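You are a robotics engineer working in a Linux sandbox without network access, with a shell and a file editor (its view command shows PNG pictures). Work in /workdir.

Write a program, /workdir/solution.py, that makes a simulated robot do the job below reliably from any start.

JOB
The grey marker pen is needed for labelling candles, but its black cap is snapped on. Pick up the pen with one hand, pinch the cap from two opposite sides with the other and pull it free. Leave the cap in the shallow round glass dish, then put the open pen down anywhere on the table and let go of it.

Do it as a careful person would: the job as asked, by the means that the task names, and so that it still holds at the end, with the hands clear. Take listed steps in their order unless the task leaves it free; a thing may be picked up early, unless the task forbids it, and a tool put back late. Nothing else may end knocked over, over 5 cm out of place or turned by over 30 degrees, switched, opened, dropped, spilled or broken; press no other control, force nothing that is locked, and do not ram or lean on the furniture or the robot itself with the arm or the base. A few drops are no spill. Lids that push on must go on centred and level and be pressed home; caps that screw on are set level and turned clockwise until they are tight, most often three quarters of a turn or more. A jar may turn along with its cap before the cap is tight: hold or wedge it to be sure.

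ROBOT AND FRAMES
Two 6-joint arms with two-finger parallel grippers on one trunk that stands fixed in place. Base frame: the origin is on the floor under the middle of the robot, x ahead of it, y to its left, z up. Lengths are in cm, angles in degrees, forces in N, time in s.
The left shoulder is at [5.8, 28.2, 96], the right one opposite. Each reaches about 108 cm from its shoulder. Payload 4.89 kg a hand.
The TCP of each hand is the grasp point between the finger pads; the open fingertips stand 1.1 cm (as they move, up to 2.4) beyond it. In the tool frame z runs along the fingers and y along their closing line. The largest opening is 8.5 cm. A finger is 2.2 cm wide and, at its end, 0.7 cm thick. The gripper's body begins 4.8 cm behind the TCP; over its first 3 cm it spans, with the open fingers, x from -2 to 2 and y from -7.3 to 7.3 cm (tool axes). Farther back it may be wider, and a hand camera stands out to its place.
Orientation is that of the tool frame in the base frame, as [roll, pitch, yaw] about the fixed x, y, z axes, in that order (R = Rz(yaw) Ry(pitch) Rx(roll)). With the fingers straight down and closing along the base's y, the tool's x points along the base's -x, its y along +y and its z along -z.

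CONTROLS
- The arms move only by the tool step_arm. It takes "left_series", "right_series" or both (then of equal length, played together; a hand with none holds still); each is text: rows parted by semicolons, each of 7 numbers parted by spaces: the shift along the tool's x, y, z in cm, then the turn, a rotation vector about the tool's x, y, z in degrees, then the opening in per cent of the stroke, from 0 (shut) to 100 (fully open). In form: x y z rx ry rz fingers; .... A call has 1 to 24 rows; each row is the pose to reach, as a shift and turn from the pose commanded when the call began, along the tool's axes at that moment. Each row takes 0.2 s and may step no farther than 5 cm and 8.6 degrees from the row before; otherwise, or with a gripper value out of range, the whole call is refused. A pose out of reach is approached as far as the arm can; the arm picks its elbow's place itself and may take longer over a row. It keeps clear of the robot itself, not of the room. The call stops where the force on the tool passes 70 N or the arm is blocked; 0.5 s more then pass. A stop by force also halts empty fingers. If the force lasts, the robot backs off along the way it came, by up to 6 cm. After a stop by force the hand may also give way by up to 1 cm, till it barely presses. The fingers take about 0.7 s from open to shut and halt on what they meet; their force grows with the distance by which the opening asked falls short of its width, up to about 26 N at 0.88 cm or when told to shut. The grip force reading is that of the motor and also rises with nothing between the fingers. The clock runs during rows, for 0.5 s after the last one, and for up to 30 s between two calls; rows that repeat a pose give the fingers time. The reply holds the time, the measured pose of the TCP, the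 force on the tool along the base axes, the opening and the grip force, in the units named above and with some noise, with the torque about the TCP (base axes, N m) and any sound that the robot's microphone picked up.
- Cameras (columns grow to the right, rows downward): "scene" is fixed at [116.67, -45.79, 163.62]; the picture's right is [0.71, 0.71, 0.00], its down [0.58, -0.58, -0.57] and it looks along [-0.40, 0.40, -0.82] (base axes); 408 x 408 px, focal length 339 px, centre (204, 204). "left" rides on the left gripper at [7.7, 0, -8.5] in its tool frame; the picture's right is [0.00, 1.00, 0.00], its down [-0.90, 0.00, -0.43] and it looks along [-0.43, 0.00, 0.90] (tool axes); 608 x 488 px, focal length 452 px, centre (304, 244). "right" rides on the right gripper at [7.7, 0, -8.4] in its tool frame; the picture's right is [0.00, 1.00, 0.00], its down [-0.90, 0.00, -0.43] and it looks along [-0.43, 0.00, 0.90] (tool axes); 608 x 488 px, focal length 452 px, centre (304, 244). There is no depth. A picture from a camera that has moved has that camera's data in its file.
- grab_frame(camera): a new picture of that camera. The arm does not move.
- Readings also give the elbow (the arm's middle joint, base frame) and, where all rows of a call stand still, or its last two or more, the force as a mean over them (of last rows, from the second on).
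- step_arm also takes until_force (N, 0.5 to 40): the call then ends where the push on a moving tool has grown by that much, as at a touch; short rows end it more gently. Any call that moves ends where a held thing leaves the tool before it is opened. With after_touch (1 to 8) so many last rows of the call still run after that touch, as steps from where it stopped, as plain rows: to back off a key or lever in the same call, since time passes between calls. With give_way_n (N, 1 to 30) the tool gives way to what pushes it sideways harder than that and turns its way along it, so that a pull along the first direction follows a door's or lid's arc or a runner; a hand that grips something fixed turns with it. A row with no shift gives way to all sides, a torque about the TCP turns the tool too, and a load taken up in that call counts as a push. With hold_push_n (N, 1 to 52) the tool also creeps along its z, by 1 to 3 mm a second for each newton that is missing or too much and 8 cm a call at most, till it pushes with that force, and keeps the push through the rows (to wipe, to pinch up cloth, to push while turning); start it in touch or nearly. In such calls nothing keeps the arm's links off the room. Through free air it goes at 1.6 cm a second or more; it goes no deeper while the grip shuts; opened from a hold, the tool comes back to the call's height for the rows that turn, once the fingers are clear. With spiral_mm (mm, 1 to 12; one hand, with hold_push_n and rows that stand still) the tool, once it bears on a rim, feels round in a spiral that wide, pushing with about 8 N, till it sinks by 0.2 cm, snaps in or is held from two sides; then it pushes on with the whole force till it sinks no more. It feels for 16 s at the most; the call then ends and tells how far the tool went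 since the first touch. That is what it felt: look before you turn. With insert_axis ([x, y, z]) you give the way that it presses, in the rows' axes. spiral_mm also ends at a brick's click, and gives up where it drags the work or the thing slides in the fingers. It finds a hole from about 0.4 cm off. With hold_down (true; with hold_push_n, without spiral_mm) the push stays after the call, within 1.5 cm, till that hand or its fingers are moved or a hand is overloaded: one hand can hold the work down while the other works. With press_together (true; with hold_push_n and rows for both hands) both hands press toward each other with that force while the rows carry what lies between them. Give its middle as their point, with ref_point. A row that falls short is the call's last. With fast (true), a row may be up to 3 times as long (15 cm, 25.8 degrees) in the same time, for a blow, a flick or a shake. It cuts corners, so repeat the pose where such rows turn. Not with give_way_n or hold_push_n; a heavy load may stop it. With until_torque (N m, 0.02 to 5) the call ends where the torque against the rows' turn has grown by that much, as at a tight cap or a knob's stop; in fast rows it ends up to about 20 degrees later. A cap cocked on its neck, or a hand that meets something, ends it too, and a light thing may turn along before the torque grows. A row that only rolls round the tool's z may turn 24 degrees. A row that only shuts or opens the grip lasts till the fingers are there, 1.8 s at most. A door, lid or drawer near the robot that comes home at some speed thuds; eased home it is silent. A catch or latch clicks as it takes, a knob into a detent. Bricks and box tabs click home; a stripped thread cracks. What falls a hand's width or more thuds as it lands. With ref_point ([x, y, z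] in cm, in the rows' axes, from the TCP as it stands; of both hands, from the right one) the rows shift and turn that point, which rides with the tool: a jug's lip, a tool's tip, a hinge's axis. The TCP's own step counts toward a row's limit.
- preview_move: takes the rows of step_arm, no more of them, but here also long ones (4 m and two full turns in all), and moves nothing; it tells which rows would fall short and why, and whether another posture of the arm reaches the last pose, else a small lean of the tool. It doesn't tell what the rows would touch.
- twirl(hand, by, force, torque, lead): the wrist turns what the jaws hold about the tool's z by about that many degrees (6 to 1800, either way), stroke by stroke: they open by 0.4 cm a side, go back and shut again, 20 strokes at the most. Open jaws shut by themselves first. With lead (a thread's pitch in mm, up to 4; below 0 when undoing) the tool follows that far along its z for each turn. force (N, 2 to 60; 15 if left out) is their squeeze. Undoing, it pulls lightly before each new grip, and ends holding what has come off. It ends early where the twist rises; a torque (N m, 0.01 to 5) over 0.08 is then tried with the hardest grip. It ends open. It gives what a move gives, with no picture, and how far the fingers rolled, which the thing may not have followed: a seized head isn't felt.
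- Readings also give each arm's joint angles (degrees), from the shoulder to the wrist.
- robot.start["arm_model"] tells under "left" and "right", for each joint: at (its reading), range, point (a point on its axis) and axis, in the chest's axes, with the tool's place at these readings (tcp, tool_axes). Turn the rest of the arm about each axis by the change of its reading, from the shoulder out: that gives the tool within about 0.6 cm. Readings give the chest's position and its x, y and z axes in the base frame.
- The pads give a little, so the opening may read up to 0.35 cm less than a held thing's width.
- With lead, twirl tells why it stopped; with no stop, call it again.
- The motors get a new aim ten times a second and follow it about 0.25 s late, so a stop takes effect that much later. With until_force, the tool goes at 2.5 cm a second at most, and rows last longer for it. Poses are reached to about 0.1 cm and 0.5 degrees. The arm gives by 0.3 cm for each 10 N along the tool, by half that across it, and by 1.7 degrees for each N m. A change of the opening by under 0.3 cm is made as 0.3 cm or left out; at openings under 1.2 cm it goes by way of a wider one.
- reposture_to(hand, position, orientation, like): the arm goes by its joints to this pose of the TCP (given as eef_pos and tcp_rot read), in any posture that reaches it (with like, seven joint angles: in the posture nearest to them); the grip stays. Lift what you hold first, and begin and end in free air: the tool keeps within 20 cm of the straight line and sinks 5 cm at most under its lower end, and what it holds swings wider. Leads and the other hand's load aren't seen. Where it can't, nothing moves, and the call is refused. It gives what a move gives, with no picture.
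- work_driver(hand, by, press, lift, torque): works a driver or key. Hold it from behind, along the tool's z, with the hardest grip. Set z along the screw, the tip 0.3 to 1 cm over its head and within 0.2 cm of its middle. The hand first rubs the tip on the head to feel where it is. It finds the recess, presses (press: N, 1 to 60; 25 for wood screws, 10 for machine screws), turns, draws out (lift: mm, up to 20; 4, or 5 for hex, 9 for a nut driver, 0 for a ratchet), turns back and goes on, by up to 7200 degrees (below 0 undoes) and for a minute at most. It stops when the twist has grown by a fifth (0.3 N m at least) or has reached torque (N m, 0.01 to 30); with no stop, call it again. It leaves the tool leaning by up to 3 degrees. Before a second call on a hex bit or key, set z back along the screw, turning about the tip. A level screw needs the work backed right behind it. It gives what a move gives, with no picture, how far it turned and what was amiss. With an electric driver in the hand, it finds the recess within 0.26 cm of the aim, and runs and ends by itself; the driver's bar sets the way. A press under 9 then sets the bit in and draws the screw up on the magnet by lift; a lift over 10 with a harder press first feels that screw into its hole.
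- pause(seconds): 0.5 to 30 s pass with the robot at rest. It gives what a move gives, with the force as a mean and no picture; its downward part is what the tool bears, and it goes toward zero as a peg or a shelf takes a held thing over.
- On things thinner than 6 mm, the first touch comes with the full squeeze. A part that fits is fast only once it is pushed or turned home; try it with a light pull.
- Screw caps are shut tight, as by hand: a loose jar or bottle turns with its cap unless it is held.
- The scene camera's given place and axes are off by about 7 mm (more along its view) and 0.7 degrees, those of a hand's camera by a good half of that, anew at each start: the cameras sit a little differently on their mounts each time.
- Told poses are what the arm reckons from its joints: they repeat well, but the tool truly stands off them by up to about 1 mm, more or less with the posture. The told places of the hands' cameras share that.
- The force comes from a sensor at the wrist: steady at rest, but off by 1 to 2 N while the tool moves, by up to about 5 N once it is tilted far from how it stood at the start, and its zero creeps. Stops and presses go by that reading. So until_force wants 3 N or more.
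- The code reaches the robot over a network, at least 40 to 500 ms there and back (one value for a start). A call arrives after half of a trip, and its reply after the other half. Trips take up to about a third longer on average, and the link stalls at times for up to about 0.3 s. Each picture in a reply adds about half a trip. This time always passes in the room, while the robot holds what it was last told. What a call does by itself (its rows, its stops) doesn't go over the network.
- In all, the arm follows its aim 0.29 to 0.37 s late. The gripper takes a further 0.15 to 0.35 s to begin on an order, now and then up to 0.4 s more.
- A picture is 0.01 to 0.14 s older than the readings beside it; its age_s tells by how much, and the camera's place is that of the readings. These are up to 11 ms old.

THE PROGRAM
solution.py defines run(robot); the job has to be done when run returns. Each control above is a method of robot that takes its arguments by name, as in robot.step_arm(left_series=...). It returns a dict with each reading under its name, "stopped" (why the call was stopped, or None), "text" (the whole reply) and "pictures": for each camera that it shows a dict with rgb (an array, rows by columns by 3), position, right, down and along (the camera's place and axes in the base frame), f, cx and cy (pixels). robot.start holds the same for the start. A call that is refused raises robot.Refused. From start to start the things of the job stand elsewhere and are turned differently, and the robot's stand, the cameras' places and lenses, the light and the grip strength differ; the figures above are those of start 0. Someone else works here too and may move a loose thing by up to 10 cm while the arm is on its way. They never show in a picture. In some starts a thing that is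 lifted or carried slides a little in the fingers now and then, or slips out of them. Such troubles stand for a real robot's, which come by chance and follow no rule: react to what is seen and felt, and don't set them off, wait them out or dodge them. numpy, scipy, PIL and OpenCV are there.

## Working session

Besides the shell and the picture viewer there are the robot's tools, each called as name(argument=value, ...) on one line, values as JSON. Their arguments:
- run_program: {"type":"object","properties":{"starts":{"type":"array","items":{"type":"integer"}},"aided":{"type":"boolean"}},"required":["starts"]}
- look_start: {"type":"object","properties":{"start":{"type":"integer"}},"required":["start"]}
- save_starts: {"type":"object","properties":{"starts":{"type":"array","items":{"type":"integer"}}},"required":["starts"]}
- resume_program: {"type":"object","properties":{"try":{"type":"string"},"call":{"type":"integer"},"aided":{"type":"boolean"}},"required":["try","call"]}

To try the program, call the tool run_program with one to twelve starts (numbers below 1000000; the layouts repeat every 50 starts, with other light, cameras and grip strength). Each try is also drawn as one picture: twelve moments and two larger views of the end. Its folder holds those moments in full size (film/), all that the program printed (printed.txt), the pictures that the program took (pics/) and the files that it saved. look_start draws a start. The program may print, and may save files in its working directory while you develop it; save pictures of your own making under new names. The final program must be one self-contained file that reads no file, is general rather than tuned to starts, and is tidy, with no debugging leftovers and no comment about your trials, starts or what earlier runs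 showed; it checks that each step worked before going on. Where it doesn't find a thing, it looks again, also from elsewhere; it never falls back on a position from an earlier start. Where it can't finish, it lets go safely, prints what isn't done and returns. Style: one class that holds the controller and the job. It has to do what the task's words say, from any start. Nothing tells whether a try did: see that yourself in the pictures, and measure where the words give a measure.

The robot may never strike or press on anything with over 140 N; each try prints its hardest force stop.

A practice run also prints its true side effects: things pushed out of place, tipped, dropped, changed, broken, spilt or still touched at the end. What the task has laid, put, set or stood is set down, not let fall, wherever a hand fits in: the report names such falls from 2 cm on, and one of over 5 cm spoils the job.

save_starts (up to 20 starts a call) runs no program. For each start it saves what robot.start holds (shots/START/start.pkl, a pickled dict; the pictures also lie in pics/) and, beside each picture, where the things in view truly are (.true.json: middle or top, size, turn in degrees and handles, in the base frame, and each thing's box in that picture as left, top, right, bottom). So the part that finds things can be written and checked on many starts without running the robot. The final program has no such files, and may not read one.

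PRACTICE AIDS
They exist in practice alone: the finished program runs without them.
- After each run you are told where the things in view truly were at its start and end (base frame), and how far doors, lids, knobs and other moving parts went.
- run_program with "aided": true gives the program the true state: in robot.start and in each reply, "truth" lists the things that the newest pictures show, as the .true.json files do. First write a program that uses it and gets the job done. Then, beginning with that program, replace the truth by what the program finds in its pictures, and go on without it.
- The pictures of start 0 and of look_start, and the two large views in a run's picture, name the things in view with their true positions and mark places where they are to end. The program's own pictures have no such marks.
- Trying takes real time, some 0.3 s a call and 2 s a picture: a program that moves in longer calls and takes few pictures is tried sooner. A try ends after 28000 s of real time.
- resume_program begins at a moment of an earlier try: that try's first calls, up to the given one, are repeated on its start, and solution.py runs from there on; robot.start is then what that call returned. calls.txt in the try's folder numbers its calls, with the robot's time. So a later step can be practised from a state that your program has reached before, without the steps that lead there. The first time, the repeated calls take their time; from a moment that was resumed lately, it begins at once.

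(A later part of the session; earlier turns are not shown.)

```bash
cd /workdir; cat dev/p3.py
```

```text
# ---------------------------------------------------------------------------------------------
# The controller and the job

class Uncapper:
    """Does the job with two arms. A step that fails raises RuntimeError, which says what is amiss."""

    def __init__(self, robot):
        self.robot, self.reading = robot, robot.start
        chest, models = np.array(robot.start["chest position"]), robot.start["arm_model"]
        self.arms = {hand: SimpleNamespace(side=side, base=chest + models[hand]["point"][0],
                                           limits=np.array(models[hand]["range"])[JOINTS])
                     for hand, side in (("left", -1), ("right", 1))}
        self.opening = dict.fromkeys(OTHER, STROKE)
        self.load = dict.fromkeys(OTHER)
        self.mounts = {hand: np.zeros(6) for hand in OTHER}
        self.table = self.dish = self.pen = self.points = self.distances = self.bare = None
        self.loose = False

    # Readings ----------------------------------------------------------------------------------

    def pose(self, hand):
        axes = Rotation.from_euler("xyz", self.reading[hand + "_tcp_rot"], degrees=True).as_matrix()
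        return np.array(self.reading[hand + "_eef_pos"]), axes

    def joints(self, hand):
        return np.array(self.reading[hand + "_joint angles"])[JOINTS]

    def width(self, hand):
        return float(np.clip(self.reading[hand + "_gripper_width"], 0, STROKE))

    def shape(self, hand):
        return robot_shape(self.arms[hand], self.joints(hand), self.width(hand), None)

    def held_pose(self, hand):
        """The pose of the part in this hand: the cap's middle, yaw and dip."""
        (tcp, axes), load = self.pose(hand), self.load[hand]
        return np.r_[tcp + axes @ load.at, yaw_dip(axes @ load.axis)]

    def hold(self, hand, pen, span):
        """Note that this hand holds that part of the pen, which has the given pose."""
        tcp, axes = self.pose(hand)
        self.load[hand] = SimpleNamespace(at=(pen[:3] - tcp) @ axes, axis=heading(*pen[3:]) @ axes, span=span)

    def look(self, hand):
        picture = self.robot.grab_frame(camera=hand)["pictures"][hand]
        return make_view(hand, picture, self.mounts[hand], [self.shape(each) for each in OTHER])

    # The room ----------------------------------------------------------------------------------

    def draw_map(self):
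        """Turn the edge points into distances from the clutter and from the rim of the bare table."""
        points = self.points
        if self.pen is not None:
            points = points[cKDTree(stretch(self.pen, PEN)).query(points)[0] > 1.6]
        in_dish = (length(points[:, :2] - self.dish[:2]) < DISH_RADII[1] + 0.8) & (points[:, 2] < self.table + 3)
        cells = ((points - MAP_LOW) / CELL).astype(int)
        size = ((MAP_HIGH - MAP_LOW) / CELL).astype(int)
        tops = np.zeros(size[:2])
        np.maximum.at(tops, tuple(cells[:, :2].T), np.where(in_dish, self.table, points[:, 2]))
        patches = ndimage.label(ndimage.binary_dilation(tops > 0), np.ones((3, 3)))[0]
        tops[np.bincount(patches.ravel())[patches] < 40] = 0
        solid = np.where(tops > self.table + 1, tops, 0)[..., None] > MAP_LOW[2] + CELL * (np.arange(size[2]) + 0.25)
        self.distances = ndimage.distance_transform_edt(~solid, sampling=CELL)
        top = cv2.fillConvexPoly(np.zeros(size[:2], np.uint8), cv2.convexHull(cv2.findNonZero(np.uint8(tops > 0))), 1)
        self.bare = ndimage.distance_transform_edt((top > 0) & (tops == 0), sampling=CELL)

    @staticmethod
    def read_map(grid, points):
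        cells = (points[..., :grid.ndim] - MAP_LOW[:grid.ndim]) / CELL - 0.5
        return ndimage.map_coordinates(grid, np.moveaxis(cells, -1, 0), order=1, mode="nearest")

    def floor(self, points):
        """The height of the table, or of the dish, under these points."""
        radius = length(points[..., :2] - self.dish[:2])
        return self.table + np.interp(radius, [*DISH_RADII, 4.8, 5.2], [*DISH_HEIGHTS, DISH_HEIGHTS[1], 0])

    # Planning ----------------------------------------------------------------------------------

    def crowding(self, hand, q, width, load, rival=None):
        """The cost of postures: it grows as the arm nears the room, the other arm or its limits."""
        arm = self.arms[hand]
        centres, radii, wishes = robot_shape(arm, q, width, load)
        others, other_radii, _ = rival or self.shape(OTHER[hand])
        near, others = centres.astype(np.float32), np.swapaxes(others, -1, -2).astype(np.float32)
        squares = dot(near, near)[..., None] + (others ** 2).sum(-2, keepdims=True) - 2 * near @ others
        gaps = (np.sqrt(np.abs(squares)) - other_radii.astype(np.float32)).min(-1) - radii - 0.7
        if self.distances is not None:
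            gaps = np.minimum(gaps, self.read_map(self.distances, centres) - radii)
            gaps = np.minimum(gaps, 4 * (centres[..., 2] - self.floor(centres) - radii))
        play = np.minimum(q - arm.limits[:, 0], arm.limits[:, 1] - q).min(-1)
        play = np.minimum(play, 55 - np.abs(q[..., 4] - 90))
        room = np.concatenate([gaps / wishes, (play[..., None] - 1)], -1)
        return np.exp(-np.maximum(room, 0)).sum(-1) + BLOCKED * ((room < 0).any(-1) + np.maximum(-room, 0).sum(-1))

    def pose_cost(self, hand, tcps, axes, width, load, rival=None):
        """The cost of passing through some poses, which lie along the last but one axis of `tcps`."""
        q, slack = inverse(self.arms[hand], tcps, axes)
        costs = self.crowding(hand, q, width, load, rival) + np.exp(-np.maximum(slack, 0))
        costs += BLOCKED * (slack < 0.25) * (1.25 - slack) + BLOCKED * (np.abs(q[..., 5] - q[..., :1, 5]) > 150)
        return costs.max(-1) + 0.3 * costs.mean(-1)

    def approach_cost(self, hand, tcp, axes, rival=None):
        """The cost of looking at a grasp from both sides and closing in on it."""
        offsets = np.array([(0, 0, 0), (0, 0, -1.5), (0, 0, -4), (0, SIDESTEP, -STANDOFF), (0, -SIDESTEP, -STANDOFF)])
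        axes = axes[..., None, :, :]
        return self.pose_cost(hand, tcp[..., None, :] + apply(axes, offsets), axes, OPEN, None, rival)

    @staticmethod
    def cheapest(cost, starts, spread, what):
        """The cheapest choice found from these starts."""
        plans = [climb(lambda trials: -cost(*trials.T), start, spread, 22, 240) for start in starts]
        choice, score = max(plans, key=lambda plan: plan[1])
        if -score >= BLOCKED:
            raise RuntimeError("there is no room or reach to " + what)
        return choice

    def plan_pick(self, hand, pen, span, end):
        """The pose that pinches the lying part near its first (0) or last (1) end."""
        axis = heading(*pen[3:])
        inward = axis * (1 - 2 * end)

        def grasp(tilt, lean, depth, inset, flip):
            point = pen[:3] + axis * span[end] + inward * inset[..., None]
            return grasp_pose(point, inward, tilt, lean, 180 * (flip > 0), depth)

        def cost(tilt, lean, depth, inset, flip):
            awkward = (tilt / 60) ** 2 + (lean / 25) ** 2 + 6 * (depth - 1) ** 2 + 6 * (inset - 1.4) ** 2
            unsafe = (depth < 0.2) | (inset < 0.6) | (inset > 2.0)
            return self.approach_cost(hand, *grasp(tilt, lean, depth, inset, flip)) + awkward + BLOCKED * unsafe

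        starts = [(0, 0, 0.8, 1.2, flip) for flip in (-1, 1)]
        return grasp(*map(np.array, self.cheapest(cost, starts, (35, 20, 0.25, 0.3, 0), "pick the pen up")))

    def plan_handover(self, giver, grip):
        """The pose in which one hand holds the pen level and low over bare table for the other."""
        taker, load = OTHER[giver], self.load[giver]

        def poses(x, y, z, yaw, roll, tilt):
            pen = np.stack([x, y, z, yaw, 0 * x], -1)
            return pen, carry_pose(load, pen[..., :3], yaw, 0, roll), grip(pen, tilt)

        def cost(x, y, z, yaw, roll, tilt):
            pen, (tcp, axes), (other_tcp, other_axes) = poses(x, y, z, yaw, roll, tilt)
            q = inverse(self.arms[giver], tcp, axes)[0][:, None]
            other_q = inverse(self.arms[taker], other_tcp, other_axes)[0][:, None]
            away = PULL * unit(pen[:, :3] - other_tcp + tcp - pen[:, :3])
            total = self.pose_cost(giver, np.stack([tcp, tcp + away, tcp - STANDOFF * axes[..., 2]], 1), axes[:, None],
                                   OPEN, load, robot_shape(self.arms[taker], other_q, OPEN, None))
            total += self.approach_cost(taker, other_tcp, other_axes, robot_shape(self.arms[giver], q, 1.0, None))
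            total += 6 * np.exp(-self.read_map(self.bare, stretch(pen, PEN)) / 3).mean(-1)
            return total + 0.15 * (z - self.table) + (tilt / 15) ** 2

        x, y = self.bare_spot()
        starts = [(x, y, self.table + 14, yaw, 0, 0) for yaw in (-135, -45, 45, 135)]
        return poses(*map(np.array, self.cheapest(cost, starts, (6, 8, 6, 30, 25, 10), "pass the pen")))[1]

    def bare_spot(self):
        """A roomy spot of the table, not far from the robot's middle."""
        cells = lattice(MAP_LOW[:2], MAP_HIGH[:2], CELL)
        worth = np.minimum(self.bare, 8) - 0.08 * cells[..., 0] - 0.08 * np.abs(cells[..., 1])
        return cells[np.unravel_index(worth.argmax(), worth.shape)]

    def lowering_cost(self, hand, tcp, axes, load):
        tcps = tcp[:, None] + UP * np.array([[0], [2], [STANDOFF]])
        return self.pose_cost(hand, tcps, axes[:, None], 2.0, load)

    def plan_laying(self, hand):
        """The pose that lays the held pen flat on bare table."""
        load = self.load[hand]

        def cost(x, y, z, yaw, roll):
            pen = np.stack([x, y, z, yaw, 0 * x], -1)
            bare = self.read_map(self.bare, stretch(pen, BARREL)).min(-1)
            total = self.lowering_cost(hand, *carry_pose(load, pen[:, :3], yaw, 0, roll), load)
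            total += 10 * np.exp(-bare / 3) + BLOCKED * (bare < 1) + 0.01 * length(pen[:, :2] - now[:2])
            return total + 2 * (z - self.table) + (roll / 10) ** 2

        now = self.held_pose(hand)
        starts = [(*self.bare_spot(), self.table + 2, now[3] + turn, 0) for turn in (-60, 60)]
        x, y, z, yaw, roll = self.cheapest(cost, starts, (6, 8, 0.5, 40, 5), "lay the pen down")
        return carry_pose(load, np.array([x, y, z]), yaw, 0, roll)

    def plan_placing(self, hand, load):
        """The pose that sets the held cap down in the dish."""
        def cost(x, y, z, yaw, dip, roll):
            cap = np.stack([x, y, z, yaw, dip], -1)
            out = length(stretch(cap, CAP)[..., :2] - self.dish[:2]).max(-1)
            total = self.lowering_cost(hand, *carry_pose(load, cap[:, :3], yaw, dip, roll), load)
            return total + (out - CAP[1]) ** 2 + BLOCKED * ((out > 3.3) | (z > self.table + 2.8)) + 2 * (z - self.table)

        bearing = yaw_dip(self.dish - self.arms[hand].base)[0]
        starts = [(*self.dish[:2], self.table + 2, bearing + turn, 0, 0) for turn in (-20, 20)]
        x, y, z, yaw, dip, roll = self.cheapest(cost, starts, (0.7, 0.7, 0.3, 15, 12, 10), "set the cap in the dish")
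        return carry_pose(load, np.array([x, y, z]), yaw, dip, roll)

    def plan_tipping(self, hand, load):
        """Poses that bring the loose cap low over the dish and tip the pen till the cap slides off."""
        def poses(x, y, yaw, roll, hover, slope, back):
            zero = 0 * x
            heights = np.stack([hover, 0.4 * hover + 0.6, zero + 1, zero + 1.1, zero + 1.2], -1)
            slopes = np.stack([zero + SAFE_SLOPE - 3, 0.4 * (SAFE_SLOPE - 3) + 0.6 * slope, slope, zero + 37, zero + 44], -1)
            retreat = back[..., None] * [0, 0, 0, 0.4, 1]
            yaw = yaw[..., None]
            tips = np.stack(np.broadcast_arrays(x[..., None], y[..., None], self.table + 0.4 + heights), -1)
            tips = tips - heading(yaw, 0) * retreat[..., None]
            middles = tips + heading(yaw, slopes) * load.span[0]
            return carry_pose(load, middles, yaw + 180, -slopes, roll[..., None])

        def cost(x, y, yaw, roll, hover, slope, back):
            landing = np.stack([x, y], -1) - heading(yaw, 0)[:, :2] * (0.8 + 0.4 * back[:, None])
            out = length(landing - self.dish[:2])
            total = self.pose_cost(hand, *poses(x, y, yaw, roll, hover, slope, back), 1.0, load)
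            total += 1.5 * out ** 2 + back ** 2 + (roll / 15) ** 2 + 0.02 * (hover - 7) ** 2 + np.exp((slope - 30) / 2.5)
            return total + BLOCKED * ((out > 3.2) | (slope > 36) | (slope < 24) | (hover < 4))

        bearing = yaw_dip(self.dish - self.arms[hand].base)[0]
        starts = [(*self.dish[:2], bearing + turn, 0, 9, 29, 0) for turn in (-12, 12)]
        choice = self.cheapest(cost, starts, (1, 1, 10, 10, 3, 3, 0.7), "tip the cap into the dish")
        return poses(*map(np.array, choice))

    def plan_path(self, hand, goal):
        """Joint angles along a curve to the goal that keeps clear of everything."""
        start, load = self.joints(hand), self.load[hand]
        width = max(self.width(hand), self.opening[hand])

        def curve(bends, count):
            t = np.linspace(0, 1, count)[:, None]
            bends = bends[..., None, :]
            return start + t * (goal - start) + 3 * t * (1 - t) * ((1 - t) * bends[..., :6] + t * bends[..., 6:])

        def cost(*bends):
            bends = np.stack(bends, -1)
            q = curve(bends, count)[:, 1:-1]
            costs = self.crowding(hand, q, width, load)
            if load and self.table:
                tcps, axes, _ = forward(self.arms[hand], q)
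                costs += 0.03 * (tcps[..., 2] - self.table)
                if self.loose:
                    costs += BLOCKED * np.maximum(-yaw_dip(apply(axes, load.axis))[1] - SAFE_SLOPE, 0)
            return costs.max(-1) + costs.mean(-1) + dot(bends, bends) / 3000

        count = int(np.clip(np.abs(goal - start).max() / 4, 10, 26))
        bends = np.zeros(12)
        if cost(*bends[:, None])[0] > 2:
            bends = self.cheapest(cost, [bends], [8, 12, 12, 12, 10, 10] * 2, "move the %s arm" % hand)
        return curve(bends, 200)

    # Moving ------------------------------------------------------------------------------------

    def send(self, hand, tcps, axes, **options):
        """One call of step_arm; gives why it stopped, if it did."""
        tcp, frame = self.pose(hand)
        turns = Rotation.from_matrix(frame.T @ axes).as_rotvec(degrees=True)
        rows = np.c_[(tcps - tcp) @ frame, turns, np.full(len(tcps), 100 * self.opening[hand] / STROKE)]
        series = "; ".join(" ".join("%.3f" % value for value in row) for row in rows)
        self.reading = self.robot.step_arm(**{hand + "_series": series}, **options)
        for each, load in self.load.items():
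            if load and self.width(each) < 0.45:
                self.load[each] = None
                raise RuntimeError("the %s hand has lost what it held" % each)
        return self.reading["stopped"]

    def follow(self, hand, tcps, axes, step, **options):
        """Play a finely sampled path, easing in and out; gives why it stopped, if it did."""
        turns = np.degrees(Rotation.from_matrix(axes[1:] @ np.swapaxes(axes[:-1], 1, 2)).magnitude())
        effort = np.r_[0, np.cumsum(np.maximum(length(np.diff(tcps, axis=0)) / step, turns / 6.5) + 1e-9)]
        for marks in np.linspace(0, effort[-1], int(effort[-1] / 19) + 2)[:-1]:
            share = effort[-1] / (int(effort[-1] / 19) + 1)
            paces = np.r_[0.4, np.ones(int(share)), 0.45, 0.15]
            rows = np.searchsorted(effort, marks + share * np.cumsum(paces) / paces.sum() - 1e-6)
            stopped = self.send(hand, tcps[rows], axes[rows], **options)
            if stopped:
                return stopped
        return None

    def straight(self, hand, tcp, axes=None, step=2.0, **options):
        start, frame = self.pose(hand)
        turn = np.zeros(3) if axes is None else Rotation.from_matrix(frame.T @ axes).as_rotvec()
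        t = np.linspace(0, 1, 200)[:, None]
        frames = frame @ Rotation.from_rotvec(t * turn).as_matrix()
        return self.follow(hand, start + t * (tcp - start), frames, step, **options)

    def shift(self, hand, offset, step=2.0, **options):
        return self.straight(hand, self.pose(hand)[0] + offset, None, step, **options)

    def swing(self, hand, q):
        """Move through free air to these joint angles."""
        tcps, axes, _ = forward(self.arms[hand], self.plan_path(hand, q))
        stopped = self.follow(hand, tcps, axes, 1.6 if self.loose else 3.5)
        if length(self.pose(hand)[0] - tcps[-1]) > 1.5:
            raise RuntimeError("the %s arm did not get there (%s)" % (hand, stopped))

    def travel(self, hand, tcp, axes):
        self.swing(hand, inverse(self.arms[hand], tcp, axes)[0])

    def fingers(self, hand, opening):
        self.opening[hand] = opening
        tcp, axes = self.pose(hand)
        self.send(hand, tcp[None], axes[None])

    def let_go(self, hand, away):
        """Open a little, so that what was held settles between the fingers, then wider, and leave."""
        self.load[hand] = None
        self.fingers(hand, self.width(hand) + 0.7)
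        self.fingers(hand, 2.6)
        self.shift(hand, away)

    # Looking -----------------------------------------------------------------------------------

    def sweep(self, hand):
        """Pictures of the table along both arcs."""
        views = []
        for step, *postures in ARCS:
            for k in range(-5, 6):
                self.swing(hand, np.r_[k * step, postures[k % 2]] * [1, 1, 1, 1, 1, self.arms[hand].side])
                views.append(self.look(hand))
        self.swing(hand, REST)
        return views

    def survey(self):
        """Calibrate the cameras, map the table and find the dish and the pen."""
        self.swing("left", REST)
        views = self.sweep("right") + self.sweep("left")
        self.mounts = calibrate(views)
        self.points = point_cloud(views)
        counts, heights = np.histogram(self.points[:, 2], np.arange(MAP_LOW[2], MAP_HIGH[2], 0.2))
        counts = ndimage.gaussian_filter1d(counts, 1.5)
        self.table = heights[min(index for index, in peaks(counts - counts.max() / 2, 2, 9))]
        self.dish, score = find_rim(views, (70, -60), (135, 50), self.table + DISH_HEIGHTS[1])
        if score < 0.4:
            raise RuntimeError("the dish is not to be seen")
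        self.table = (self.table + self.dish[2] - DISH_HEIGHTS[1]) / 2
        self.pen, score = find_cap(views, (68, -50), (118, 45), self.table + np.arange(0.5, 14, 0.6), PEN)
        if score < 0.6:
            raise RuntimeError("the pen is not to be seen")
        self.draw_map()

    def look_around(self, hand, tcp, axes):
        """Two pictures, from either side of this pose; the hand ends there."""
        views = []
        for side in (1, -1):
            self.straight(hand, tcp + side * SIDESTEP * axes[:, 1], axes)
            views.append(self.look(hand))
        self.straight(hand, tcp, axes)
        return views

    def inspect(self, hand, tcp, axes, pen, span):
        """Go near a grasp and measure the pen's pose from there."""
        self.fingers(hand, OPEN)
        self.travel(hand, tcp - STANDOFF * axes[:, 2], axes)
        pen, score = fit_pen(self.look_around(hand, *self.pose(hand)), pen, (0.3, 0.3, 0.3, 2, 2), span)
        if score < 0.5:
            raise RuntimeError("the pen is not where it was")
        return pen

    # The job -----------------------------------------------------------------------------------

    def pinch(self, hand, tcp, axes):
        self.straight(hand, tcp - 4 * axes[:, 2], axes)
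        self.straight(hand, tcp, axes, 0.5, until_force=5)
        if length(self.pose(hand)[0] - tcp) > 0.6:
            raise RuntimeError("something is in the way of the %s hand" % hand)
        self.fingers(hand, 0)
        if not 0.6 < self.width(hand) < 1.7:
            raise RuntimeError("the %s hand has missed the pen" % hand)

    def pick(self, hand, span, end):
        self.pen = self.inspect(hand, *self.plan_pick(hand, self.pen, span, end), self.pen, span)
        self.pinch(hand, *self.plan_pick(hand, self.pen, span, end))
        self.hold(hand, self.pen, span)
        self.shift(hand, 5 * UP, 1.0)

    def join(self, giver, grip):
        """Hold the pen out and pinch it with the other hand too; gives the pen's pose."""
        taker, span = OTHER[giver], self.load[giver].span
        self.travel(giver, *self.plan_handover(giver, grip))
        pen = self.held_pose(giver)

        def grasp():
            def cost(tilt):
                return self.approach_cost(taker, *grip(pen, tilt)) + (tilt / 15) ** 2
            return grip(pen, *self.cheapest(cost, [(0,)], (15,), "take the pen"))

        pen = self.inspect(taker, *grasp(), pen, span)
        self.hold(giver, pen, span)
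        self.pinch(taker, *grasp())
        return pen

    def set_down(self, hand, tcp, axes):
        """Lower the load from above this pose till it touches, and let go."""
        self.straight(hand, tcp + UP, axes, 1.5)
        touched = self.straight(hand, tcp - 1.2 * UP, axes, 0.25, until_force=3)
        if not touched:
            raise RuntimeError("there is nothing under the %s hand" % hand)
        self.shift(hand, 0.1 * UP)
        self.let_go(hand, STANDOFF * UP)

    def aim_at_dish(self, hand, plan):
        """Go to the first of the poses planned for the dish, till it is seen to be where they expect it."""
        for _ in range(4):
            tcps, axes = plan()
            self.travel(hand, tcps[0], axes[0])
            expected = self.dish
            self.dish, score = find_rim([self.look(hand)], expected[:2] - 17, expected[:2] + 17, expected[2])
            if length(self.dish[:2] - expected[:2]) < 0.6:
                return tcps, axes
        raise RuntimeError("the dish is not to be seen")

    def place_cap(self):
        def plan():
            tcp, axes = self.plan_placing("right", self.load["right"])
            return (tcp + STANDOFF * UP, tcp), (axes, axes)

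        tcps, axes = self.aim_at_dish("right", plan)
        self.set_down("right", tcps[1], axes[1])

    def tip_cap(self):
        tcps, axes = self.aim_at_dish("right", lambda: self.plan_tipping("right", self.load["right"]))
        for tcp, frame in zip(tcps[1:], axes[1:]):
            self.straight("right", tcp, frame, 0.8)
        self.loose, self.load["right"].span = False, BARREL
        self.shift("right", 3 * heading(*self.held_pose("right")[3:]), 0.6)
        self.shift("right", STANDOFF * UP)

    def uncap_near(self):
        self.pick("left", PEN, 1)
        pen = self.join("left", cap_grip)
        self.hold("right", pen, CAP)
        self.shift("right", -PULL * heading(*pen[3:]), 0.4)
        self.load["left"].span = BARREL
        self.shift("right", -3 * heading(*pen[3:]))
        tcp, axes = self.plan_laying("left")
        self.place_cap()

    def uncap_far(self):
        self.pick("left", PEN, 0)
        pen = self.join("left", end_grip)
        self.hold("right", pen, (CAP[0] - LOOSE, BARREL[1]))
        self.shift("left", -PULL * heading(*pen[3:]), 0.4)
        self.shift("left", (PULL - LOOSE) * heading(*pen[3:]), 0.4)
        self.loose = True
        self.let_go("left", -STANDOFF * self.pose("left")[1][:, 2])
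        self.swing("left", REST)
        self.tip_cap()
        pen = self.join("right", middle_grip)
        self.hold("left", pen, BARREL)
        self.let_go("right", -STANDOFF * self.pose("right")[1][:, 2])

    def lay_pen(self):
        tcp, axes = self.plan_laying("left")
        self.travel("left", tcp + STANDOFF * UP, axes)
        self.set_down("left", tcp, axes)

    def within_reach(self):
        tcp, axes = cap_grip(np.zeros(5), 0)
        try:
            self.plan_placing("right", SimpleNamespace(at=-tcp @ axes, axis=axes[0], span=CAP))
        except RuntimeError:
            return False
        return True

    def work(self):
        self.survey()
        if self.within_reach():
            self.uncap_near()
        else:
            self.uncap_far()
        self.swing("right", REST)
        self.lay_pen()
        self.swing("left", REST)


def cap_grip(pen, tilt):
    """The cap, from behind and above, so that it lies flat while the hand reaches forward."""
    axis = heading(pen[..., 3], pen[..., 4])
    return grasp_pose(pen[..., :3] + axis * (CAP[0] + 1.6), axis, tilt, 50, 0, 0.2)


def end_grip(pen, tilt):
    """The barrel's rear end, from behind, so that the pen lengthens the fingers."""
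    axis = heading(pen[..., 3], pen[..., 4])
    return grasp_pose(pen[..., :3] + axis * (BARREL[1] - 1.6), -axis, tilt, 95, 0, 0)


def middle_grip(pen, tilt):
    """The front of the barrel, from above, with the camera toward the nib."""
    axis = heading(pen[..., 3], pen[..., 4])
    return grasp_pose(pen[..., :3] + axis * 4.5, -axis, tilt, -10, 0, 0.8)


def run(robot):
    Uncapper(robot).work()
```

```bash
cd /workdir; cat dev/base.py dev/dbg.py dev/off.py dev/sim.py dev/mont.py; cat /tmp/s.py /tmp/t9.py; ls runs/013_start0 runs/013_start0/pics | head -90; cat runs/013_start0/printed.txt | cut -c1-220 | tail -40
```

```text
import numpy as np, pickle, cv2
from scipy.spatial.transform import Rotation as Rot
np.set_printoptions(precision=2,suppress=True,linewidth=160)
UP=np.array([0,0,1.])
def unit(v):
    v=np.asarray(v,float); return v/np.linalg.norm(v,axis=-1,keepdims=True)
def dot(a,b): return (a*b).sum(-1)
def rotm(axis,deg):
    return Rot.from_rotvec(unit(axis)*np.radians(deg)).as_matrix()
def frame(z,x):
    z=unit(z); x=np.asarray(x,float); x=unit(x-z*dot(x,z)[...,None]); return np.stack([x,np.cross(z,x),z],-1)
def heading(yaw,dip):
    yaw,dip=np.broadcast_arrays(np.radians(yaw),np.radians(dip))
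    return np.stack([np.cos(yaw)*np.cos(dip),np.sin(yaw)*np.cos(dip),-np.sin(dip)],-1)
class Arm:
    UPPER,FORE,SIDE,WRIST,TOOL=42.5,39.2,13.4,10.0,24.2
    def __init__(s,start,hand):
        m=start['arm_model'][hand]; s.s=1 if hand=='right' else -1
        s.base=np.array(start['chest position'])+m['point'][0]; s.rng=np.array(m['range'])[[0,1,3,4,5,6]]
    def fk(s,q):
        q=np.radians(q); yaw=s.s*q[...,0]; o=0*yaw
        e=np.stack([np.cos(yaw),np.sin(yaw),o],-1); n=np.cross(UP,e)
        d=lambda a: e*np.sin(a)[...,None]+UP*np.cos(a)[...,None]
        el=s.base+s.UPPER*d(q[...,1]); w1=el+s.FORE*d(q[...,1]+q[...,2]); u=d(q[...,1]+q[...,2]-q[...,3]+np.pi/2)
        w2=w1+s.s*s.SIDE*n; w3=w2+s.WRIST*u
        z=np.sin(q[...,4:5])*np.cross(n,u)+s.s*np.cos(q[...,4:5])*n
        x=-np.cos(q[...,5:6])*u-s.s*np.sin(q[...,5:6])*np.cross(z,u)
        return w3+s.TOOL*z,np.stack([x,np.cross(z,x),z],-1),np.stack([el,w1,w2,w3],-2)
    def ik(s,p,R):
        x,z=R[...,0],R[...,2]; w=p-s.TOOL*z-s.base
        yaw=np.arctan2(w[...,1],w[...,0])-np.arcsin(np.clip(s.s*s.SIDE/np.hypot(w[...,0],w[...,1]),-1,1))
        e=np.stack([np.cos(yaw),np.sin(yaw),0*yaw],-1); n=np.cross(UP,e)
        u=unit(np.cross(z,n)); w1=w-s.WRIST*u; r,h=dot(w1,e),w1[...,2]; L=np.hypot(r,h)
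        elbow=np.arccos(np.clip((L*L-s.UPPER**2-s.FORE**2)/(2*s.UPPER*s.FORE),-1,1))
        sh=np.arctan2(r,h)-np.arctan2(s.FORE*np.sin(elbow),s.UPPER+s.FORE*np.cos(elbow))
        q5=sh+elbow+np.pi/2-np.arctan2(dot(u,e),u[...,2])
        q=np.degrees(np.stack([s.s*yaw,sh,elbow,q5,np.arccos(np.clip(s.s*dot(z,n),-1,1)),np.arctan2(-s.s*dot(x,np.cross(z,u)),-dot(x,u))],-1))
        return q,s.UPPER+s.FORE-L
class Bot:
    def __init__(s,robot):
        s.robot=robot; s.r=robot.start; s.arm={h:Arm(robot.start,h) for h in('left','right')}; s.grip={'left':100,'right':100}
    def pose(s,h):
        return np.array(s.r[h+'_eef_pos']),Rot.from_euler('xyz',s.r[h+'_tcp_rot'],degrees=True).as_matrix()
    def q(s,h): return np.array(s.r[h+'_joint angles'])[[0,1,3,4,5,6]]
    def play(s,h,P,Rs,**kw):
        for i in range(0,len(P),24):
            p0,R0=s.pose(h)
            rows=[np.r_[R0.T@(p-p0),Rot.from_matrix(R0.T@R).as_rotvec(degrees=True),s.grip[h]] for p,R in zip(P[i:i+24],Rs[i:i+24])]
            s.r=s.robot.step_arm(**{h+'_series':';'.join(' '.join('%.3f'%v for v in r) for r in rows)},**kw)
            if s.r['stopped']: print('STOP',s.r['stopped']); break
        for l in s.r['text'].split('\n'):
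            if not l.startswith(('left_','right_','chest','time_s')) and 'joints allow' not in l: print('  >>',l)
    def line(s,h,p,R=None,step=3,turn=6,**kw):
        p0,R0=s.pose(h); R=R0 if R is None else R; w=Rot.from_matrix(R0.T@R).as_rotvec()
        n=int(max(1,np.ceil(np.linalg.norm(p-p0)/step),np.ceil(np.degrees(np.linalg.norm(w))/turn))); t=np.arange(1,n+1)[:,None]/n
        s.play(h,p0+t*(p-p0),R0@Rot.from_rotvec(t*w).as_matrix(),**kw)
    def swing(s,h,p,R,roll=None):
        a=s.arm[h]; q1,sl=a.ik(np.array(p,float),R); q0=s.q(h)
        print('swing',h,q1,'slack %.1f'%sl)
        q1=np.clip(q1,a.rng[:,0]+1,a.rng[:,1]-1)
        for n in range(1,200):
            P,Rs,_=a.fk(q0+(q1-q0)*np.linspace(0,1,n+1)[:,None])
            if np.linalg.norm(np.diff(P,axis=0),axis=1).max()<4 and Rot.from_matrix(Rs[1:]@Rs[:-1].transpose(0,2,1)).magnitude().max()<np.radians(7): break
        s.play(h,P[1:],Rs[1:])
    def fingers(s,h,g,n=1):
        s.grip[h]=g
        s.r=s.robot.step_arm(**{h+'_series':';'.join(['0 0 0 0 0 0 %.1f'%g]*n)})
        print(h,'fingers',g,s.r[h+'_gripper_width'],s.r[h+'_grip_force'])
    def look(s,c):
        r=s.robot.grab_frame(camera=c); s.r={**s.r,'truth':r.get('truth',[])}; return r['pictures'][c]
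    def truth(s,name):
        for t in s.r.get('truth',[]):
            if t['name']==name: return {k:v for k,v in t.items() if k in('centre','yaw','tilt')}
    def show(s,h,tag=''):
        print(tag,h,s.r['time_s'],s.r[h+'_eef_pos'],s.r[h+'_tcp_rot'],'F',s.r[h+'_contact_force'],'w',s.r[h+'_gripper_width'],s.r[h+'_grip_force'],s.q(h))
    def both(s,Q):
        q0={h:s.q(h) for h in Q}
        for n in range(1,200):
            F={h:s.arm[h].fk(q0[h]+(Q[h]-q0[h])*np.linspace(0,1,n+1)[:,None]) for h in Q}
            if all(np.linalg.norm(np.diff(P,axis=0),axis=1).max()<4 and Rot.from_matrix(Rs[1:]@Rs[:-1].transpose(0,2,1)).magnitude().max()<np.radians(7.5) for P,Rs,_ in F.values()): break
        for i in range(1,n+1,20):
            kw={}
            for h in Q:
                p0,R0=s.pose(h)
                rows=[np.r_[R0.T@(p-p0),Rot.from_matrix(R0.T@R).as_rotvec(degrees=True),s.grip[h]] for p,R in zip(F[h][0][i:i+20],F[h][1][i:i+20])]
                kw[h+'_series']=';'.join(' '.join('%.3f'%v for v in r) for r in rows)
            s.r=s.robot.step_arm(**kw)
            for l in s.r['text'].split('\n'):
                if not l.startswith(('left_','right_','chest','time_s')) and 'joints allow' not in l: print('  >>',l)


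import pickle, time, traceback
np.set_printoptions(precision=2, suppress=True, linewidth=170)
class Spy:
    def __init__(s, robot): s.r = robot; s.start = robot.start; s.Refused = robot.Refused; s.T = {}; s.n = 0; s.t = 0
    def grab_frame(s, **k):
        r = s.r.grab_frame(**k); s.n += 1
        for t in r.get('truth', []):
            if t['name'] in ('marker pen', 'marker cap', 'glass dish'):
                c = np.array(t['centre']); old = s.T.get(t['name'])
                if old is None or length(old - c) > .15: print('      truth', s.n, t['name'], c, t.get('yaw'), t.get('tilt'))
                s.T[t['name']] = c
        return r
    def step_arm(s, **k):
        r = s.r.step_arm(**k); s.n += 1; s.t = r['time_s']; h = 'left' if 'left_series' in k else 'right'
        extra = [l for l in r['text'].split('\n') if not l.startswith(('left_', 'right_', 'chest', 'time_s')) and 'joints allow' not in l]
        if r['stopped'] or extra: print('    >>', s.n, h, r['stopped'], extra, r[h + '_eef_pos'], 'F', r[h + '_contact_force'], 'w', r['left_gripper_width'], r['right_gripper_width'])
        return r
def trace(name):
    f = getattr(Uncapper, name)
    def g(s, *a, **k):
        print('[%d t=%.0f] %s' % (s.robot.n, s.robot.t, name), *[x for x in a if isinstance(x, (str, int))]); r = f(s, *a, **k)
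        if name == 'survey':
            print('  table', s.table, 'dish', s.dish, 'pen', s.pen, s.mounts); pickle.dump((s.mounts, s.points.astype(np.float32), s.table, s.dish, s.pen), open('survey.pkl', 'wb'))
        if name in ('pinch', 'set_down', 'pull'): print('  w', s.width('left'), s.width('right'), 'F', s.reading['left_contact_force'], s.reading['right_contact_force'], s.reading['left_grip_force'], s.reading['right_grip_force'])
        return r
    setattr(Uncapper, name, g)
for n in 'survey pick join pinch set_down let_go place_cap tip_cap lay_pen pull recover find_again cap_in_dish'.split():
    if hasattr(Uncapper, n): trace(n)
_ch = Uncapper.cheapest
def cheapest(cost, starts, spread, what):
    c = _ch(cost, starts, spread, what)
    if len(c) < 12 or cost(*c[:, None])[0] > 6: print('  plan', what, c, 'cost %.1f' % cost(*c[:, None])[0])
    return c
Uncapper.cheapest = staticmethod(cheapest)
def shown(f):
    def g(*a, **k):
        r = f(*a, **k); print('  ', f.__name__, r[0], '%.2f' % r[1]); return r
    return g
find_rim, find_cap = shown(find_rim), shown(find_cap)
_ins = Uncapper.inspect
def inspect(s, hand, tcp, axes, pen, span):
    global fit_pen
    keep = fit_pen; fit_pen = shown(keep); print('   expect', pen)
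    try: return _ins(s, hand, tcp, axes, pen, span)
    finally: fit_pen = keep
Uncapper.inspect = inspect
_run = run
def run(robot):
    spy = Spy(robot)
    try: _run(spy)
    except Exception: traceback.print_exc(file=__import__('sys').stdout)
    print('end'); spy.grab_frame(camera='scene')
import glob,json,pickle,time,sys,os
exec(open('/workdir/dev/p1.py').read()); exec(open('/workdir/dev/p2.py').read())
np.set_printoptions(precision=2,suppress=True,linewidth=170)
def arms(st):
    s=pickle.load(open(f'/workdir/shots/{st%50}/start.pkl','rb'))
    return {h:SimpleNamespace(side=1 if h=='right' else -1,base=np.array(s['chest position'])+s['arm_model'][h]['point'][0],limits=np.array(s['arm_model'][h]['range'])[JOINTS]) for h in OTHER}
def loadv(f,A,mounts=None,width=8.5):
    j=json.load(open(f[:-4]+'.json')); j['rgb']=cv2.imread(f)[...,::-1].copy(); h=f.split('_')[-1][:-4]
    R=np.column_stack([j['right'],j['down'],j['along']])@CAMERA_AXES.T; p=np.array(j['position'])-R@CAMERA_AT
    v=make_view(h,j,mounts[h] if mounts else np.zeros(6),[robot_shape(A[h],inverse(A[h],p,R)[0],width,None)]); v.rgb=j['rgb']; v.name=os.path.basename(f); return v
def pics(run): return [f for f in sorted(glob.glob(f'/workdir/runs/{run}/pics/*.png')) if '/000_' not in f and 'scene' not in f]
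def truth(st):
    T={}
    for c in ['scene','left','right']:
        for t in json.load(open(f'/workdir/shots/{st%50}/pics/000_{c}.true.json'))['things']: T[t['name']]=np.array(t['centre'])
    return T
def survey(run,n=44):
    st=int(run.split('start')[1]); A=arms(st); V=[loadv(f,A) for f in pics(run)[:n]]; c=f'/workdir/dev/c_{run}.pkl'
    if not os.path.exists(c):
        t=time.time(); m=calibrate(V); t1=time.time(); P=point_cloud(V); print('times',t1-t,time.time()-t1); pickle.dump((m,P),open(c,'wb'))
    m,P=pickle.load(open(c,'rb'))
    for v in V: remount(v,m[v.hand])
    return st,A,V,m,P
def hpic(P,k=6):
    H=np.zeros((85*k,140*k),np.float32); ij=((P[:,:2]-MAP_LOW[:2])*k).astype(int); ok=(ij>=0).all(1)&(ij<H.shape).all(1)
    np.maximum.at(H,(ij[ok,0],ij[ok,1]),P[ok,2]); H=cv2.dilate(H,np.ones((2,2)))
    im=cv2.applyColorMap(np.clip((H-73)*8.5,0,255).astype(np.uint8),cv2.COLORMAP_TURBO); im[H==0]=0
    return im[::-1,::-1].copy()
exec(open('/workdir/dev/off.py').read()); exec(open('/workdir/dev/p3.py').read())
class Fake:
    """kinematic stand-in: plays rows exactly"""
    def __init__(s,st):
        s.start=pickle.load(open(f'/workdir/shots/{st%50}/start.pkl','rb')); s.r=dict(s.start); s.A=arms(st); s.log=[]
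    def step_arm(s,**k):
        h='left' if 'left_series' in k else 'right'; rows=np.array([[float(x) for x in r.split()] for r in k[h+'_series'].split(';')])
        assert len(rows)<=24,len(rows)
        p=np.array(s.r[h+'_eef_pos']); R=Rotation.from_euler('xyz',s.r[h+'_tcp_rot'],degrees=True).as_matrix()
        P=p+rows[:,:3]@R.T; Rs=R@Rotation.from_rotvec(rows[:,3:6],degrees=True).as_matrix()
        assert length(np.diff(np.r_[[p],P],axis=0)).max()<5
        Q=np.r_[[R],Rs]; assert np.degrees(Rotation.from_matrix(Q[1:]@Q[:-1].transpose(0,2,1)).magnitude()).max()<8.6
        q,sl=inverse(s.A[h],P,Rs); s.log+=[(h,x) for x in q]
        s.r=dict(s.r); s.r[h+'_eef_pos']=P[-1]; s.r[h+'_tcp_rot']=Rotation.from_matrix(Rs[-1]).as_euler('xyz',degrees=True)
        s.r[h+'_joint angles']=np.insert(q[-1],2,0); s.r[h+'_gripper_width']=max(1.0,rows[-1,6]*.085); s.r['stopped']='touch' if k.get('until_force')==3 else None
        return s.r
def offline(run):
    st=int(run.split('start')[1]); m,P=pickle.load(open(f'/workdir/dev/c_{run}.pkl','rb')); T=truth(st)
    u=Uncapper(Fake(st)); u.points=P; u.table=76.; u.dish=T['glass dish']+[0,0,.55]; u.pen=np.r_[T['marker pen']+[0,5.8,0],-90,0]; u.draw_map(); u.T=T
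    return u
import sys,glob
from PIL import Image,ImageDraw
# usage: mont.py out cols scale files...
out,cols,sc=sys.argv[1],int(sys.argv[2]),float(sys.argv[3]); F=sys.argv[4:]
w,h=int(608*sc),int(488*sc)
W=Image.new('RGB',(w*cols,h*((len(F)+cols-1)//cols)))
for i,f in enumerate(F):
    im=Image.open(f).convert('RGB'); k=min(w/im.width,h/im.height); im=im.resize((int(im.width*k),int(im.height*k)),Image.LANCZOS)
    ImageDraw.Draw(im).text((3,3),'/'.join(f.split('/')[-3::2]),fill=(255,255,0)); W.paste(im,(i%cols*w,i//cols*h))
W.save(out)
def run(robot):
    b=Bot(robot); b.both({'left':np.array([-15,0,70,70,90,0.])})
    b.both({'right':np.array([35,55,72,160,90,168.])})
    p,R,J=b.arm['right'].fk(b.q('right')); print(p,J,b.q('right'))
    b.fingers('left',0)
    Rd=frame(-UP,np.array([-1,0,0.]))
    b.swing('left',J[1]+[0,0,17],Rd); b.show('left')
    r=robot.preview_move(left_series=';'.join('0 0 %.1f 0 0 0 0'%z for z in np.arange(1,25)*.7)); print({k:v for k,v in r.items() if k!='text'}); print(r['text'])
exec(open('dev/sim.py').read())
ch=Uncapper.cheapest
def cheapest(cost,starts,spread,what):
    t=time.time(); c=ch(cost,starts,spread,what); print('  ',what,c,'cost %.2f'%cost(*c[:,None])[0],'%.1fs'%(time.time()-t),flush=True); return c
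Uncapper.cheapest=staticmethod(cheapest)
Uncapper.survey=lambda s:(s.swing('left',REST),s.swing('right',REST))
Uncapper.look=lambda s,h:None
fit_pen=lambda v,p,s,sp:(p,1)
find_rim=lambda v,lo,hi,z:(np.r_[(lo+hi)/2,z],1)
for run in sys.argv[1:]:
    u=offline(run); print(run,u.pen,u.dish)
    try: u.work()
    except RuntimeError as e: print('FAIL',e)
runs/013_start0:
calls.txt
film
film.png
pics
printed.txt
solution.py
survey.pkl

runs/013_start0/pics:
000_left.json
000_left.png
000_right.json
000_right.png
000_scene.json
000_scene.png
004_right.json
004_right.png
006_right.json
006_right.png
008_right.json
008_right.png
011_right.json
011_right.png
013_right.json
013_right.png
015_right.json
015_right.png
018_right.json
018_right.png
020_right.json
020_right.png
022_right.json
022_right.png
025_right.json
025_right.png
027_right.json
027_right.png
031_right.json
031_right.png
034_right.json
034_right.png
036_right.json
036_right.png
038_right.json
038_right.png
041_right.json
041_right.png
043_right.json
043_right.png
045_right.json
045_right.png
048_right.json
048_right.png
050_right.json
050_right.png
052_right.json
052_right.png
055_right.json
055_right.png
060_left.json
060_left.png
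062_left.json
062_left.png
065_left.json
065_left.png
067_left.json
067_left.png
069_left.json
069_left.png
072_left.json
072_left.png
074_left.json
074_left.png
076_left.json
076_left.png
079_left.json
079_left.png
081_left.json
081_left.png
083_left.json
083_left.png
087_left.json
087_left.png
090_left.json
090_left.png
092_left.json
092_left.png
094_left.json
094_left.png
[102 t=173] pinch left
  w 1.33 8.5 F [0.1, 0.3, 0.6] [-0.9, 0.0, -1.4] 26.2 0.1
[106 t=182] join left
  plan pass the pen [  91.43   27.15   99.07 -140.23   34.74    7.73] cost 5.6
  plan take the pen [7.55] cost 0.5
   expect [  91.34   27.16   99.06 -140.2     0.06]
      truth 112 marker pen [87.  23.3 98.9] -53.0 82
      truth 112 marker cap [91.1 27.4 99.6] -53.0 82
   fit_pen [  90.48   27.08   98.49 -132.23   -4.71] 0.55
  plan take the pen [8.75] cost 0.5
[115 t=207] pinch right
  w 1.33 0.93 F [0.9, 0.2, 0.3] [-4.8, -0.9, -0.6] 26.1 26.2
    >> 119 left stopped in row 4 (right hand): the held thing left the tool; the commanded pose is now the measured one ['stopped in row 4 (right hand): the held thing left the tool; the commanded pose is now the measure
Traceback (most recent call last):
  File "solution.py", line 1051, in run
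    try: _run(spy)
         ~~~~^^^^^
  File "solution.py", line 999, in run
    Uncapper(robot).work()
    ~~~~~~~~~~~~~~~~~~~~^^
  File "solution.py", line 974, in work
    self.uncap_far()
    ~~~~~~~~~~~~~~^^
  File "solution.py", line 946, in uncap_far
    self.shift("left", -PULL * heading(*pen[3:]), 0.4)
    ~~~~~~~~~~^^^^^^^^^^^^^^^^^^^^^^^^^^^^^^^^^^^^^^^^
  File "solution.py", line 791, in shift
    return self.straight(hand, self.pose(hand)[0] + offset, None, step, **options)
           ~~~~~~~~~~~~~^^^^^^^^^^^^^^^^^^^^^^^^^^^^^^^^^^^^^^^^^^^^^^^^^^^^^^^^^^
  File "solution.py", line 788, in straight
    return self.follow(hand, start + t * (tcp - start), frames, step, **options)
           ~~~~~~~~~~~^^^^^^^^^^^^^^^^^^^^^^^^^^^^^^^^^^^^^^^^^^^^^^^^^^^^^^^^^^
  File "solution.py", line 778, in follow
    stopped = self.send(hand, tcps[rows], axes[rows], **options)
  File "solution.py", line 767, in send
    raise RuntimeError("the %s hand has lost what it held" % each)
RuntimeError: the right hand has lost what it held
end
      truth 120 marker pen [87.8 24.2 98.8] -54.0 82
      truth 120 marker cap [91.9 28.3 99.6] -54.0 82
```

View /workdir/start0/pics/000_scene.png

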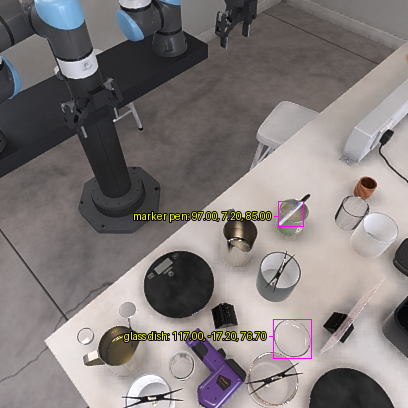

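```bash
cd /workdir; ls runs/013_start0/pics | grep png | tail -12; ls runs/013_start13/pics | grep png | tail -12; cat runs/013_start13/printed.txt | cut -c1-260 | head -60; head -30 runs/013_start0/printed.txt | cut -c1-260
```

```text
097_left.png
099_left.png
101_left.png
104_left.png
106_left.png
108_left.png
111_left.png
119_left.png
121_left.png
135_right.png
137_right.png
144_scene.png
099_left.png
101_left.png
103_left.png
106_left.png
108_left.png
110_left.png
118_left.png
121_left.png
136_right.png
138_right.png
149_right.png
152_scene.png
[0 t=0] survey
      truth 3 marker pen [92.   2.2 85. ] 0.0 90
      truth 3 glass dish [105.  -24.9  76.7] -90.0 0
      truth 26 marker cap [91.9  8.  85. ] 0.0 90
   find_rim [105.01 -24.9   77.21] 0.67
   find_cap [ 91.86   7.94  85.18 269.83  -4.42] 0.70
  table 76.07797658031876 dish [105.01 -24.9   77.21] pen [ 91.86   7.94  85.18 269.83  -4.42] {'left': array([-0.4 ,  0.11, -0.42, -0.04, -0.21,  0.08]), 'right': array([ 0.03,  0.53,  0.82,  0.13, -0.25, -0.08])}
  plan set the cap in the dish [104.77 -25.2   77.76  36.3    7.84  -0.17] cost 9.0
[95 t=108] pick left 1
  plan pick the pen up [-16.57  -4.17   0.9    1.36  -1.  ] cost 1.3
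   expect [ 91.86   7.94  85.18 269.83  -4.42]
   fit_pen [ 91.97   7.96  85.12 270.19   0.96] 0.63
  plan pick the pen up [-18.08  -5.12   0.84   1.31  -1.  ] cost 2.9
[102 t=150] pinch left
  w 1.04 8.5 F [0.3, -0.1, -0.7] [0.1, 0.0, 0.1] 33.8 0.0
[106 t=159] join left
  plan pass the pen [ 78.35  13.69  79.05  44.11 -51.79   0.31] cost 3.1
  plan take the pen [0.06] cost 0.3
   expect [78.42 13.76 78.94 43.77 -0.37]
      truth 113 marker pen [82.5 17.7 79. ] 134.0 90
      truth 113 marker cap [78.4 13.6 79.1] 133.0 90
   fit_pen [78.49 13.9  79.39 43.02  3.35] 0.69
  plan take the pen [0.27] cost 0.5
[116 t=188] pinch right
  w 1.04 1.17 F [-0.9, 2.1, -2.3] [0.1, -1.2, -0.3] 34.1 34.2
    >> 120 right None ['heard: pop'] [73.83, 9.49, 81.2] F [-0.3, 0.6, -1.5] w 1.04 1.04
  plan lay the pen down [80.75 15.37 77.33 90.    0.05] cost 3.3
[121 t=200] place_cap
  plan set the cap in the dish [104.76 -25.19  77.72  36.23   7.88  -0.51] cost 8.8
      truth 124 marker cap [104.5 -25.4  84.2] 136.0 86
   find_rim [104.88 -24.95  77.6 ] 0.59
[124 t=208] set_down right
    >> 126 right None ['the right forearm leant on something, up to 36 N', 'hardest press of base, trunk or arm so far: 36 N'] [103.6, -26.32, 79.49] F [-0.3, 0.3, -0.6] w 1.04 1.04
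Traceback (most recent call last):
  File "solution.py", line 1051, in run
    try: _run(spy)
         ~~~~^^^^^
  File "solution.py", line 999, in run
    Uncapper(robot).work()
    ~~~~~~~~~~~~~~~~~~~~^^
  File "solution.py", line 972, in work
    self.uncap_near()
    ~~~~~~~~~~~~~~~^^
  File "solution.py", line 940, in uncap_near
    self.place_cap()
    ~~~~~~~~~~~~~~^^
  File "solution.py", line 1022, in g
    print('[%d t=%.0f] %s' % (s.robot.n, s.robot.t, name), *[x for x in a if isinstance(x, (str, int))]); r = f(s, *a, **k)
                                                                                                              ~^^^^^^^^^^^^
  File "solution.py", line 922, in place_cap
    self.set_down("right", tcps[1], axes[1])
    ~~~~~~~~~~~~~^^^^^^^^^^^^^^^^^^^^^^^^^^^
  File "solution.py", line 1022, in g
    print('[%d t=%.0f] %s' % (s.robot.n, s.robot.t, name), *[x for x in a if isinstance(x, (str, int))]); r = f(s, *a, **k)
                                                                                                              ~^^^^^^^^^^^^
  File "solution.py", line 901, in set_down
    raise RuntimeError("there is nothing under the %s hand" % hand)
RuntimeError: there is nothing under the right hand
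end
      truth 127 marker cap [104.8 -25.5  77.3] 134.0 87
[0 t=0] survey
      truth 3 marker pen [97.   7.2 85. ] 0.0 90
      truth 3 glass dish [117.  -17.2  76.7] -83.0 0
      truth 26 marker cap [96.9 13.  85. ] 0.0 90
   find_rim [117.   -17.14  77.21] 0.48
   find_cap [ 96.74  13.08  85.09 266.53 -19.11] 0.65
  table 76.08089097487866 dish [117.   -17.14  77.21] pen [ 96.74  13.08  85.09 266.53 -19.11] {'left': array([-0.25,  0.19,  0.26,  0.14,  0.06, -0.07]), 'right': array([ 0.5 ,  0.29, -0.7 ,  0.05,  0.03,  0.17])}
[95 t=130] pick left 0
  plan pick the pen up [11.27  4.85  0.87  1.3  -1.  ] cost 1.5
   expect [ 96.74  13.08  85.09 266.53 -19.11]
   fit_pen [ 96.91  12.91  84.28 269.68  -9.02] 0.75
  plan pick the pen up [11.24 11.16  0.81  1.2  -1.  ] cost 2.9
[102 t=173] pinch left
  w 1.33 8.5 F [0.1, 0.3, 0.6] [-0.9, 0.0, -1.4] 26.2 0.1
[106 t=182] join left
  plan pass the pen [  91.43   27.15   99.07 -140.23   34.74    7.73] cost 5.6
  plan take the pen [7.55] cost 0.5
   expect [  91.34   27.16   99.06 -140.2     0.06]
      truth 112 marker pen [87.  23.3 98.9] -53.0 82
      truth 112 marker cap [91.1 27.4 99.6] -53.0 82
   fit_pen [  90.48   27.08   98.49 -132.23   -4.71] 0.55
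  plan take the pen [8.75] cost 0.5
[115 t=207] pinch right
  w 1.33 0.93 F [0.9, 0.2, 0.3] [-4.8, -0.9, -0.6] 26.1 26.2
    >> 119 left stopped in row 4 (right hand): the held thing left the tool; the commanded pose is now the measured one ['stopped in row 4 (right hand): the held thing left the tool; the commanded pose is now the measured one'] [92.34, 29.3, 100.29] F [-0.4, 0
Traceback (most recent call last):
  File "solution.py", line 1051, in run
    try: _run(spy)
         ~~~~^^^^^
  File "solution.py", line 999, in run
```

```bash
cd /workdir; python3 dev/mont.py /tmp/m.png 2 1.0 runs/013_start0/pics/{119_left,121_left,135_right,137_right}.png; python3 dev/mont.py /tmp/m2.png 2 1.0 runs/013_start13/pics/{118_left,121_left,136_right,138_right}.png
```

```text
(no output)
```

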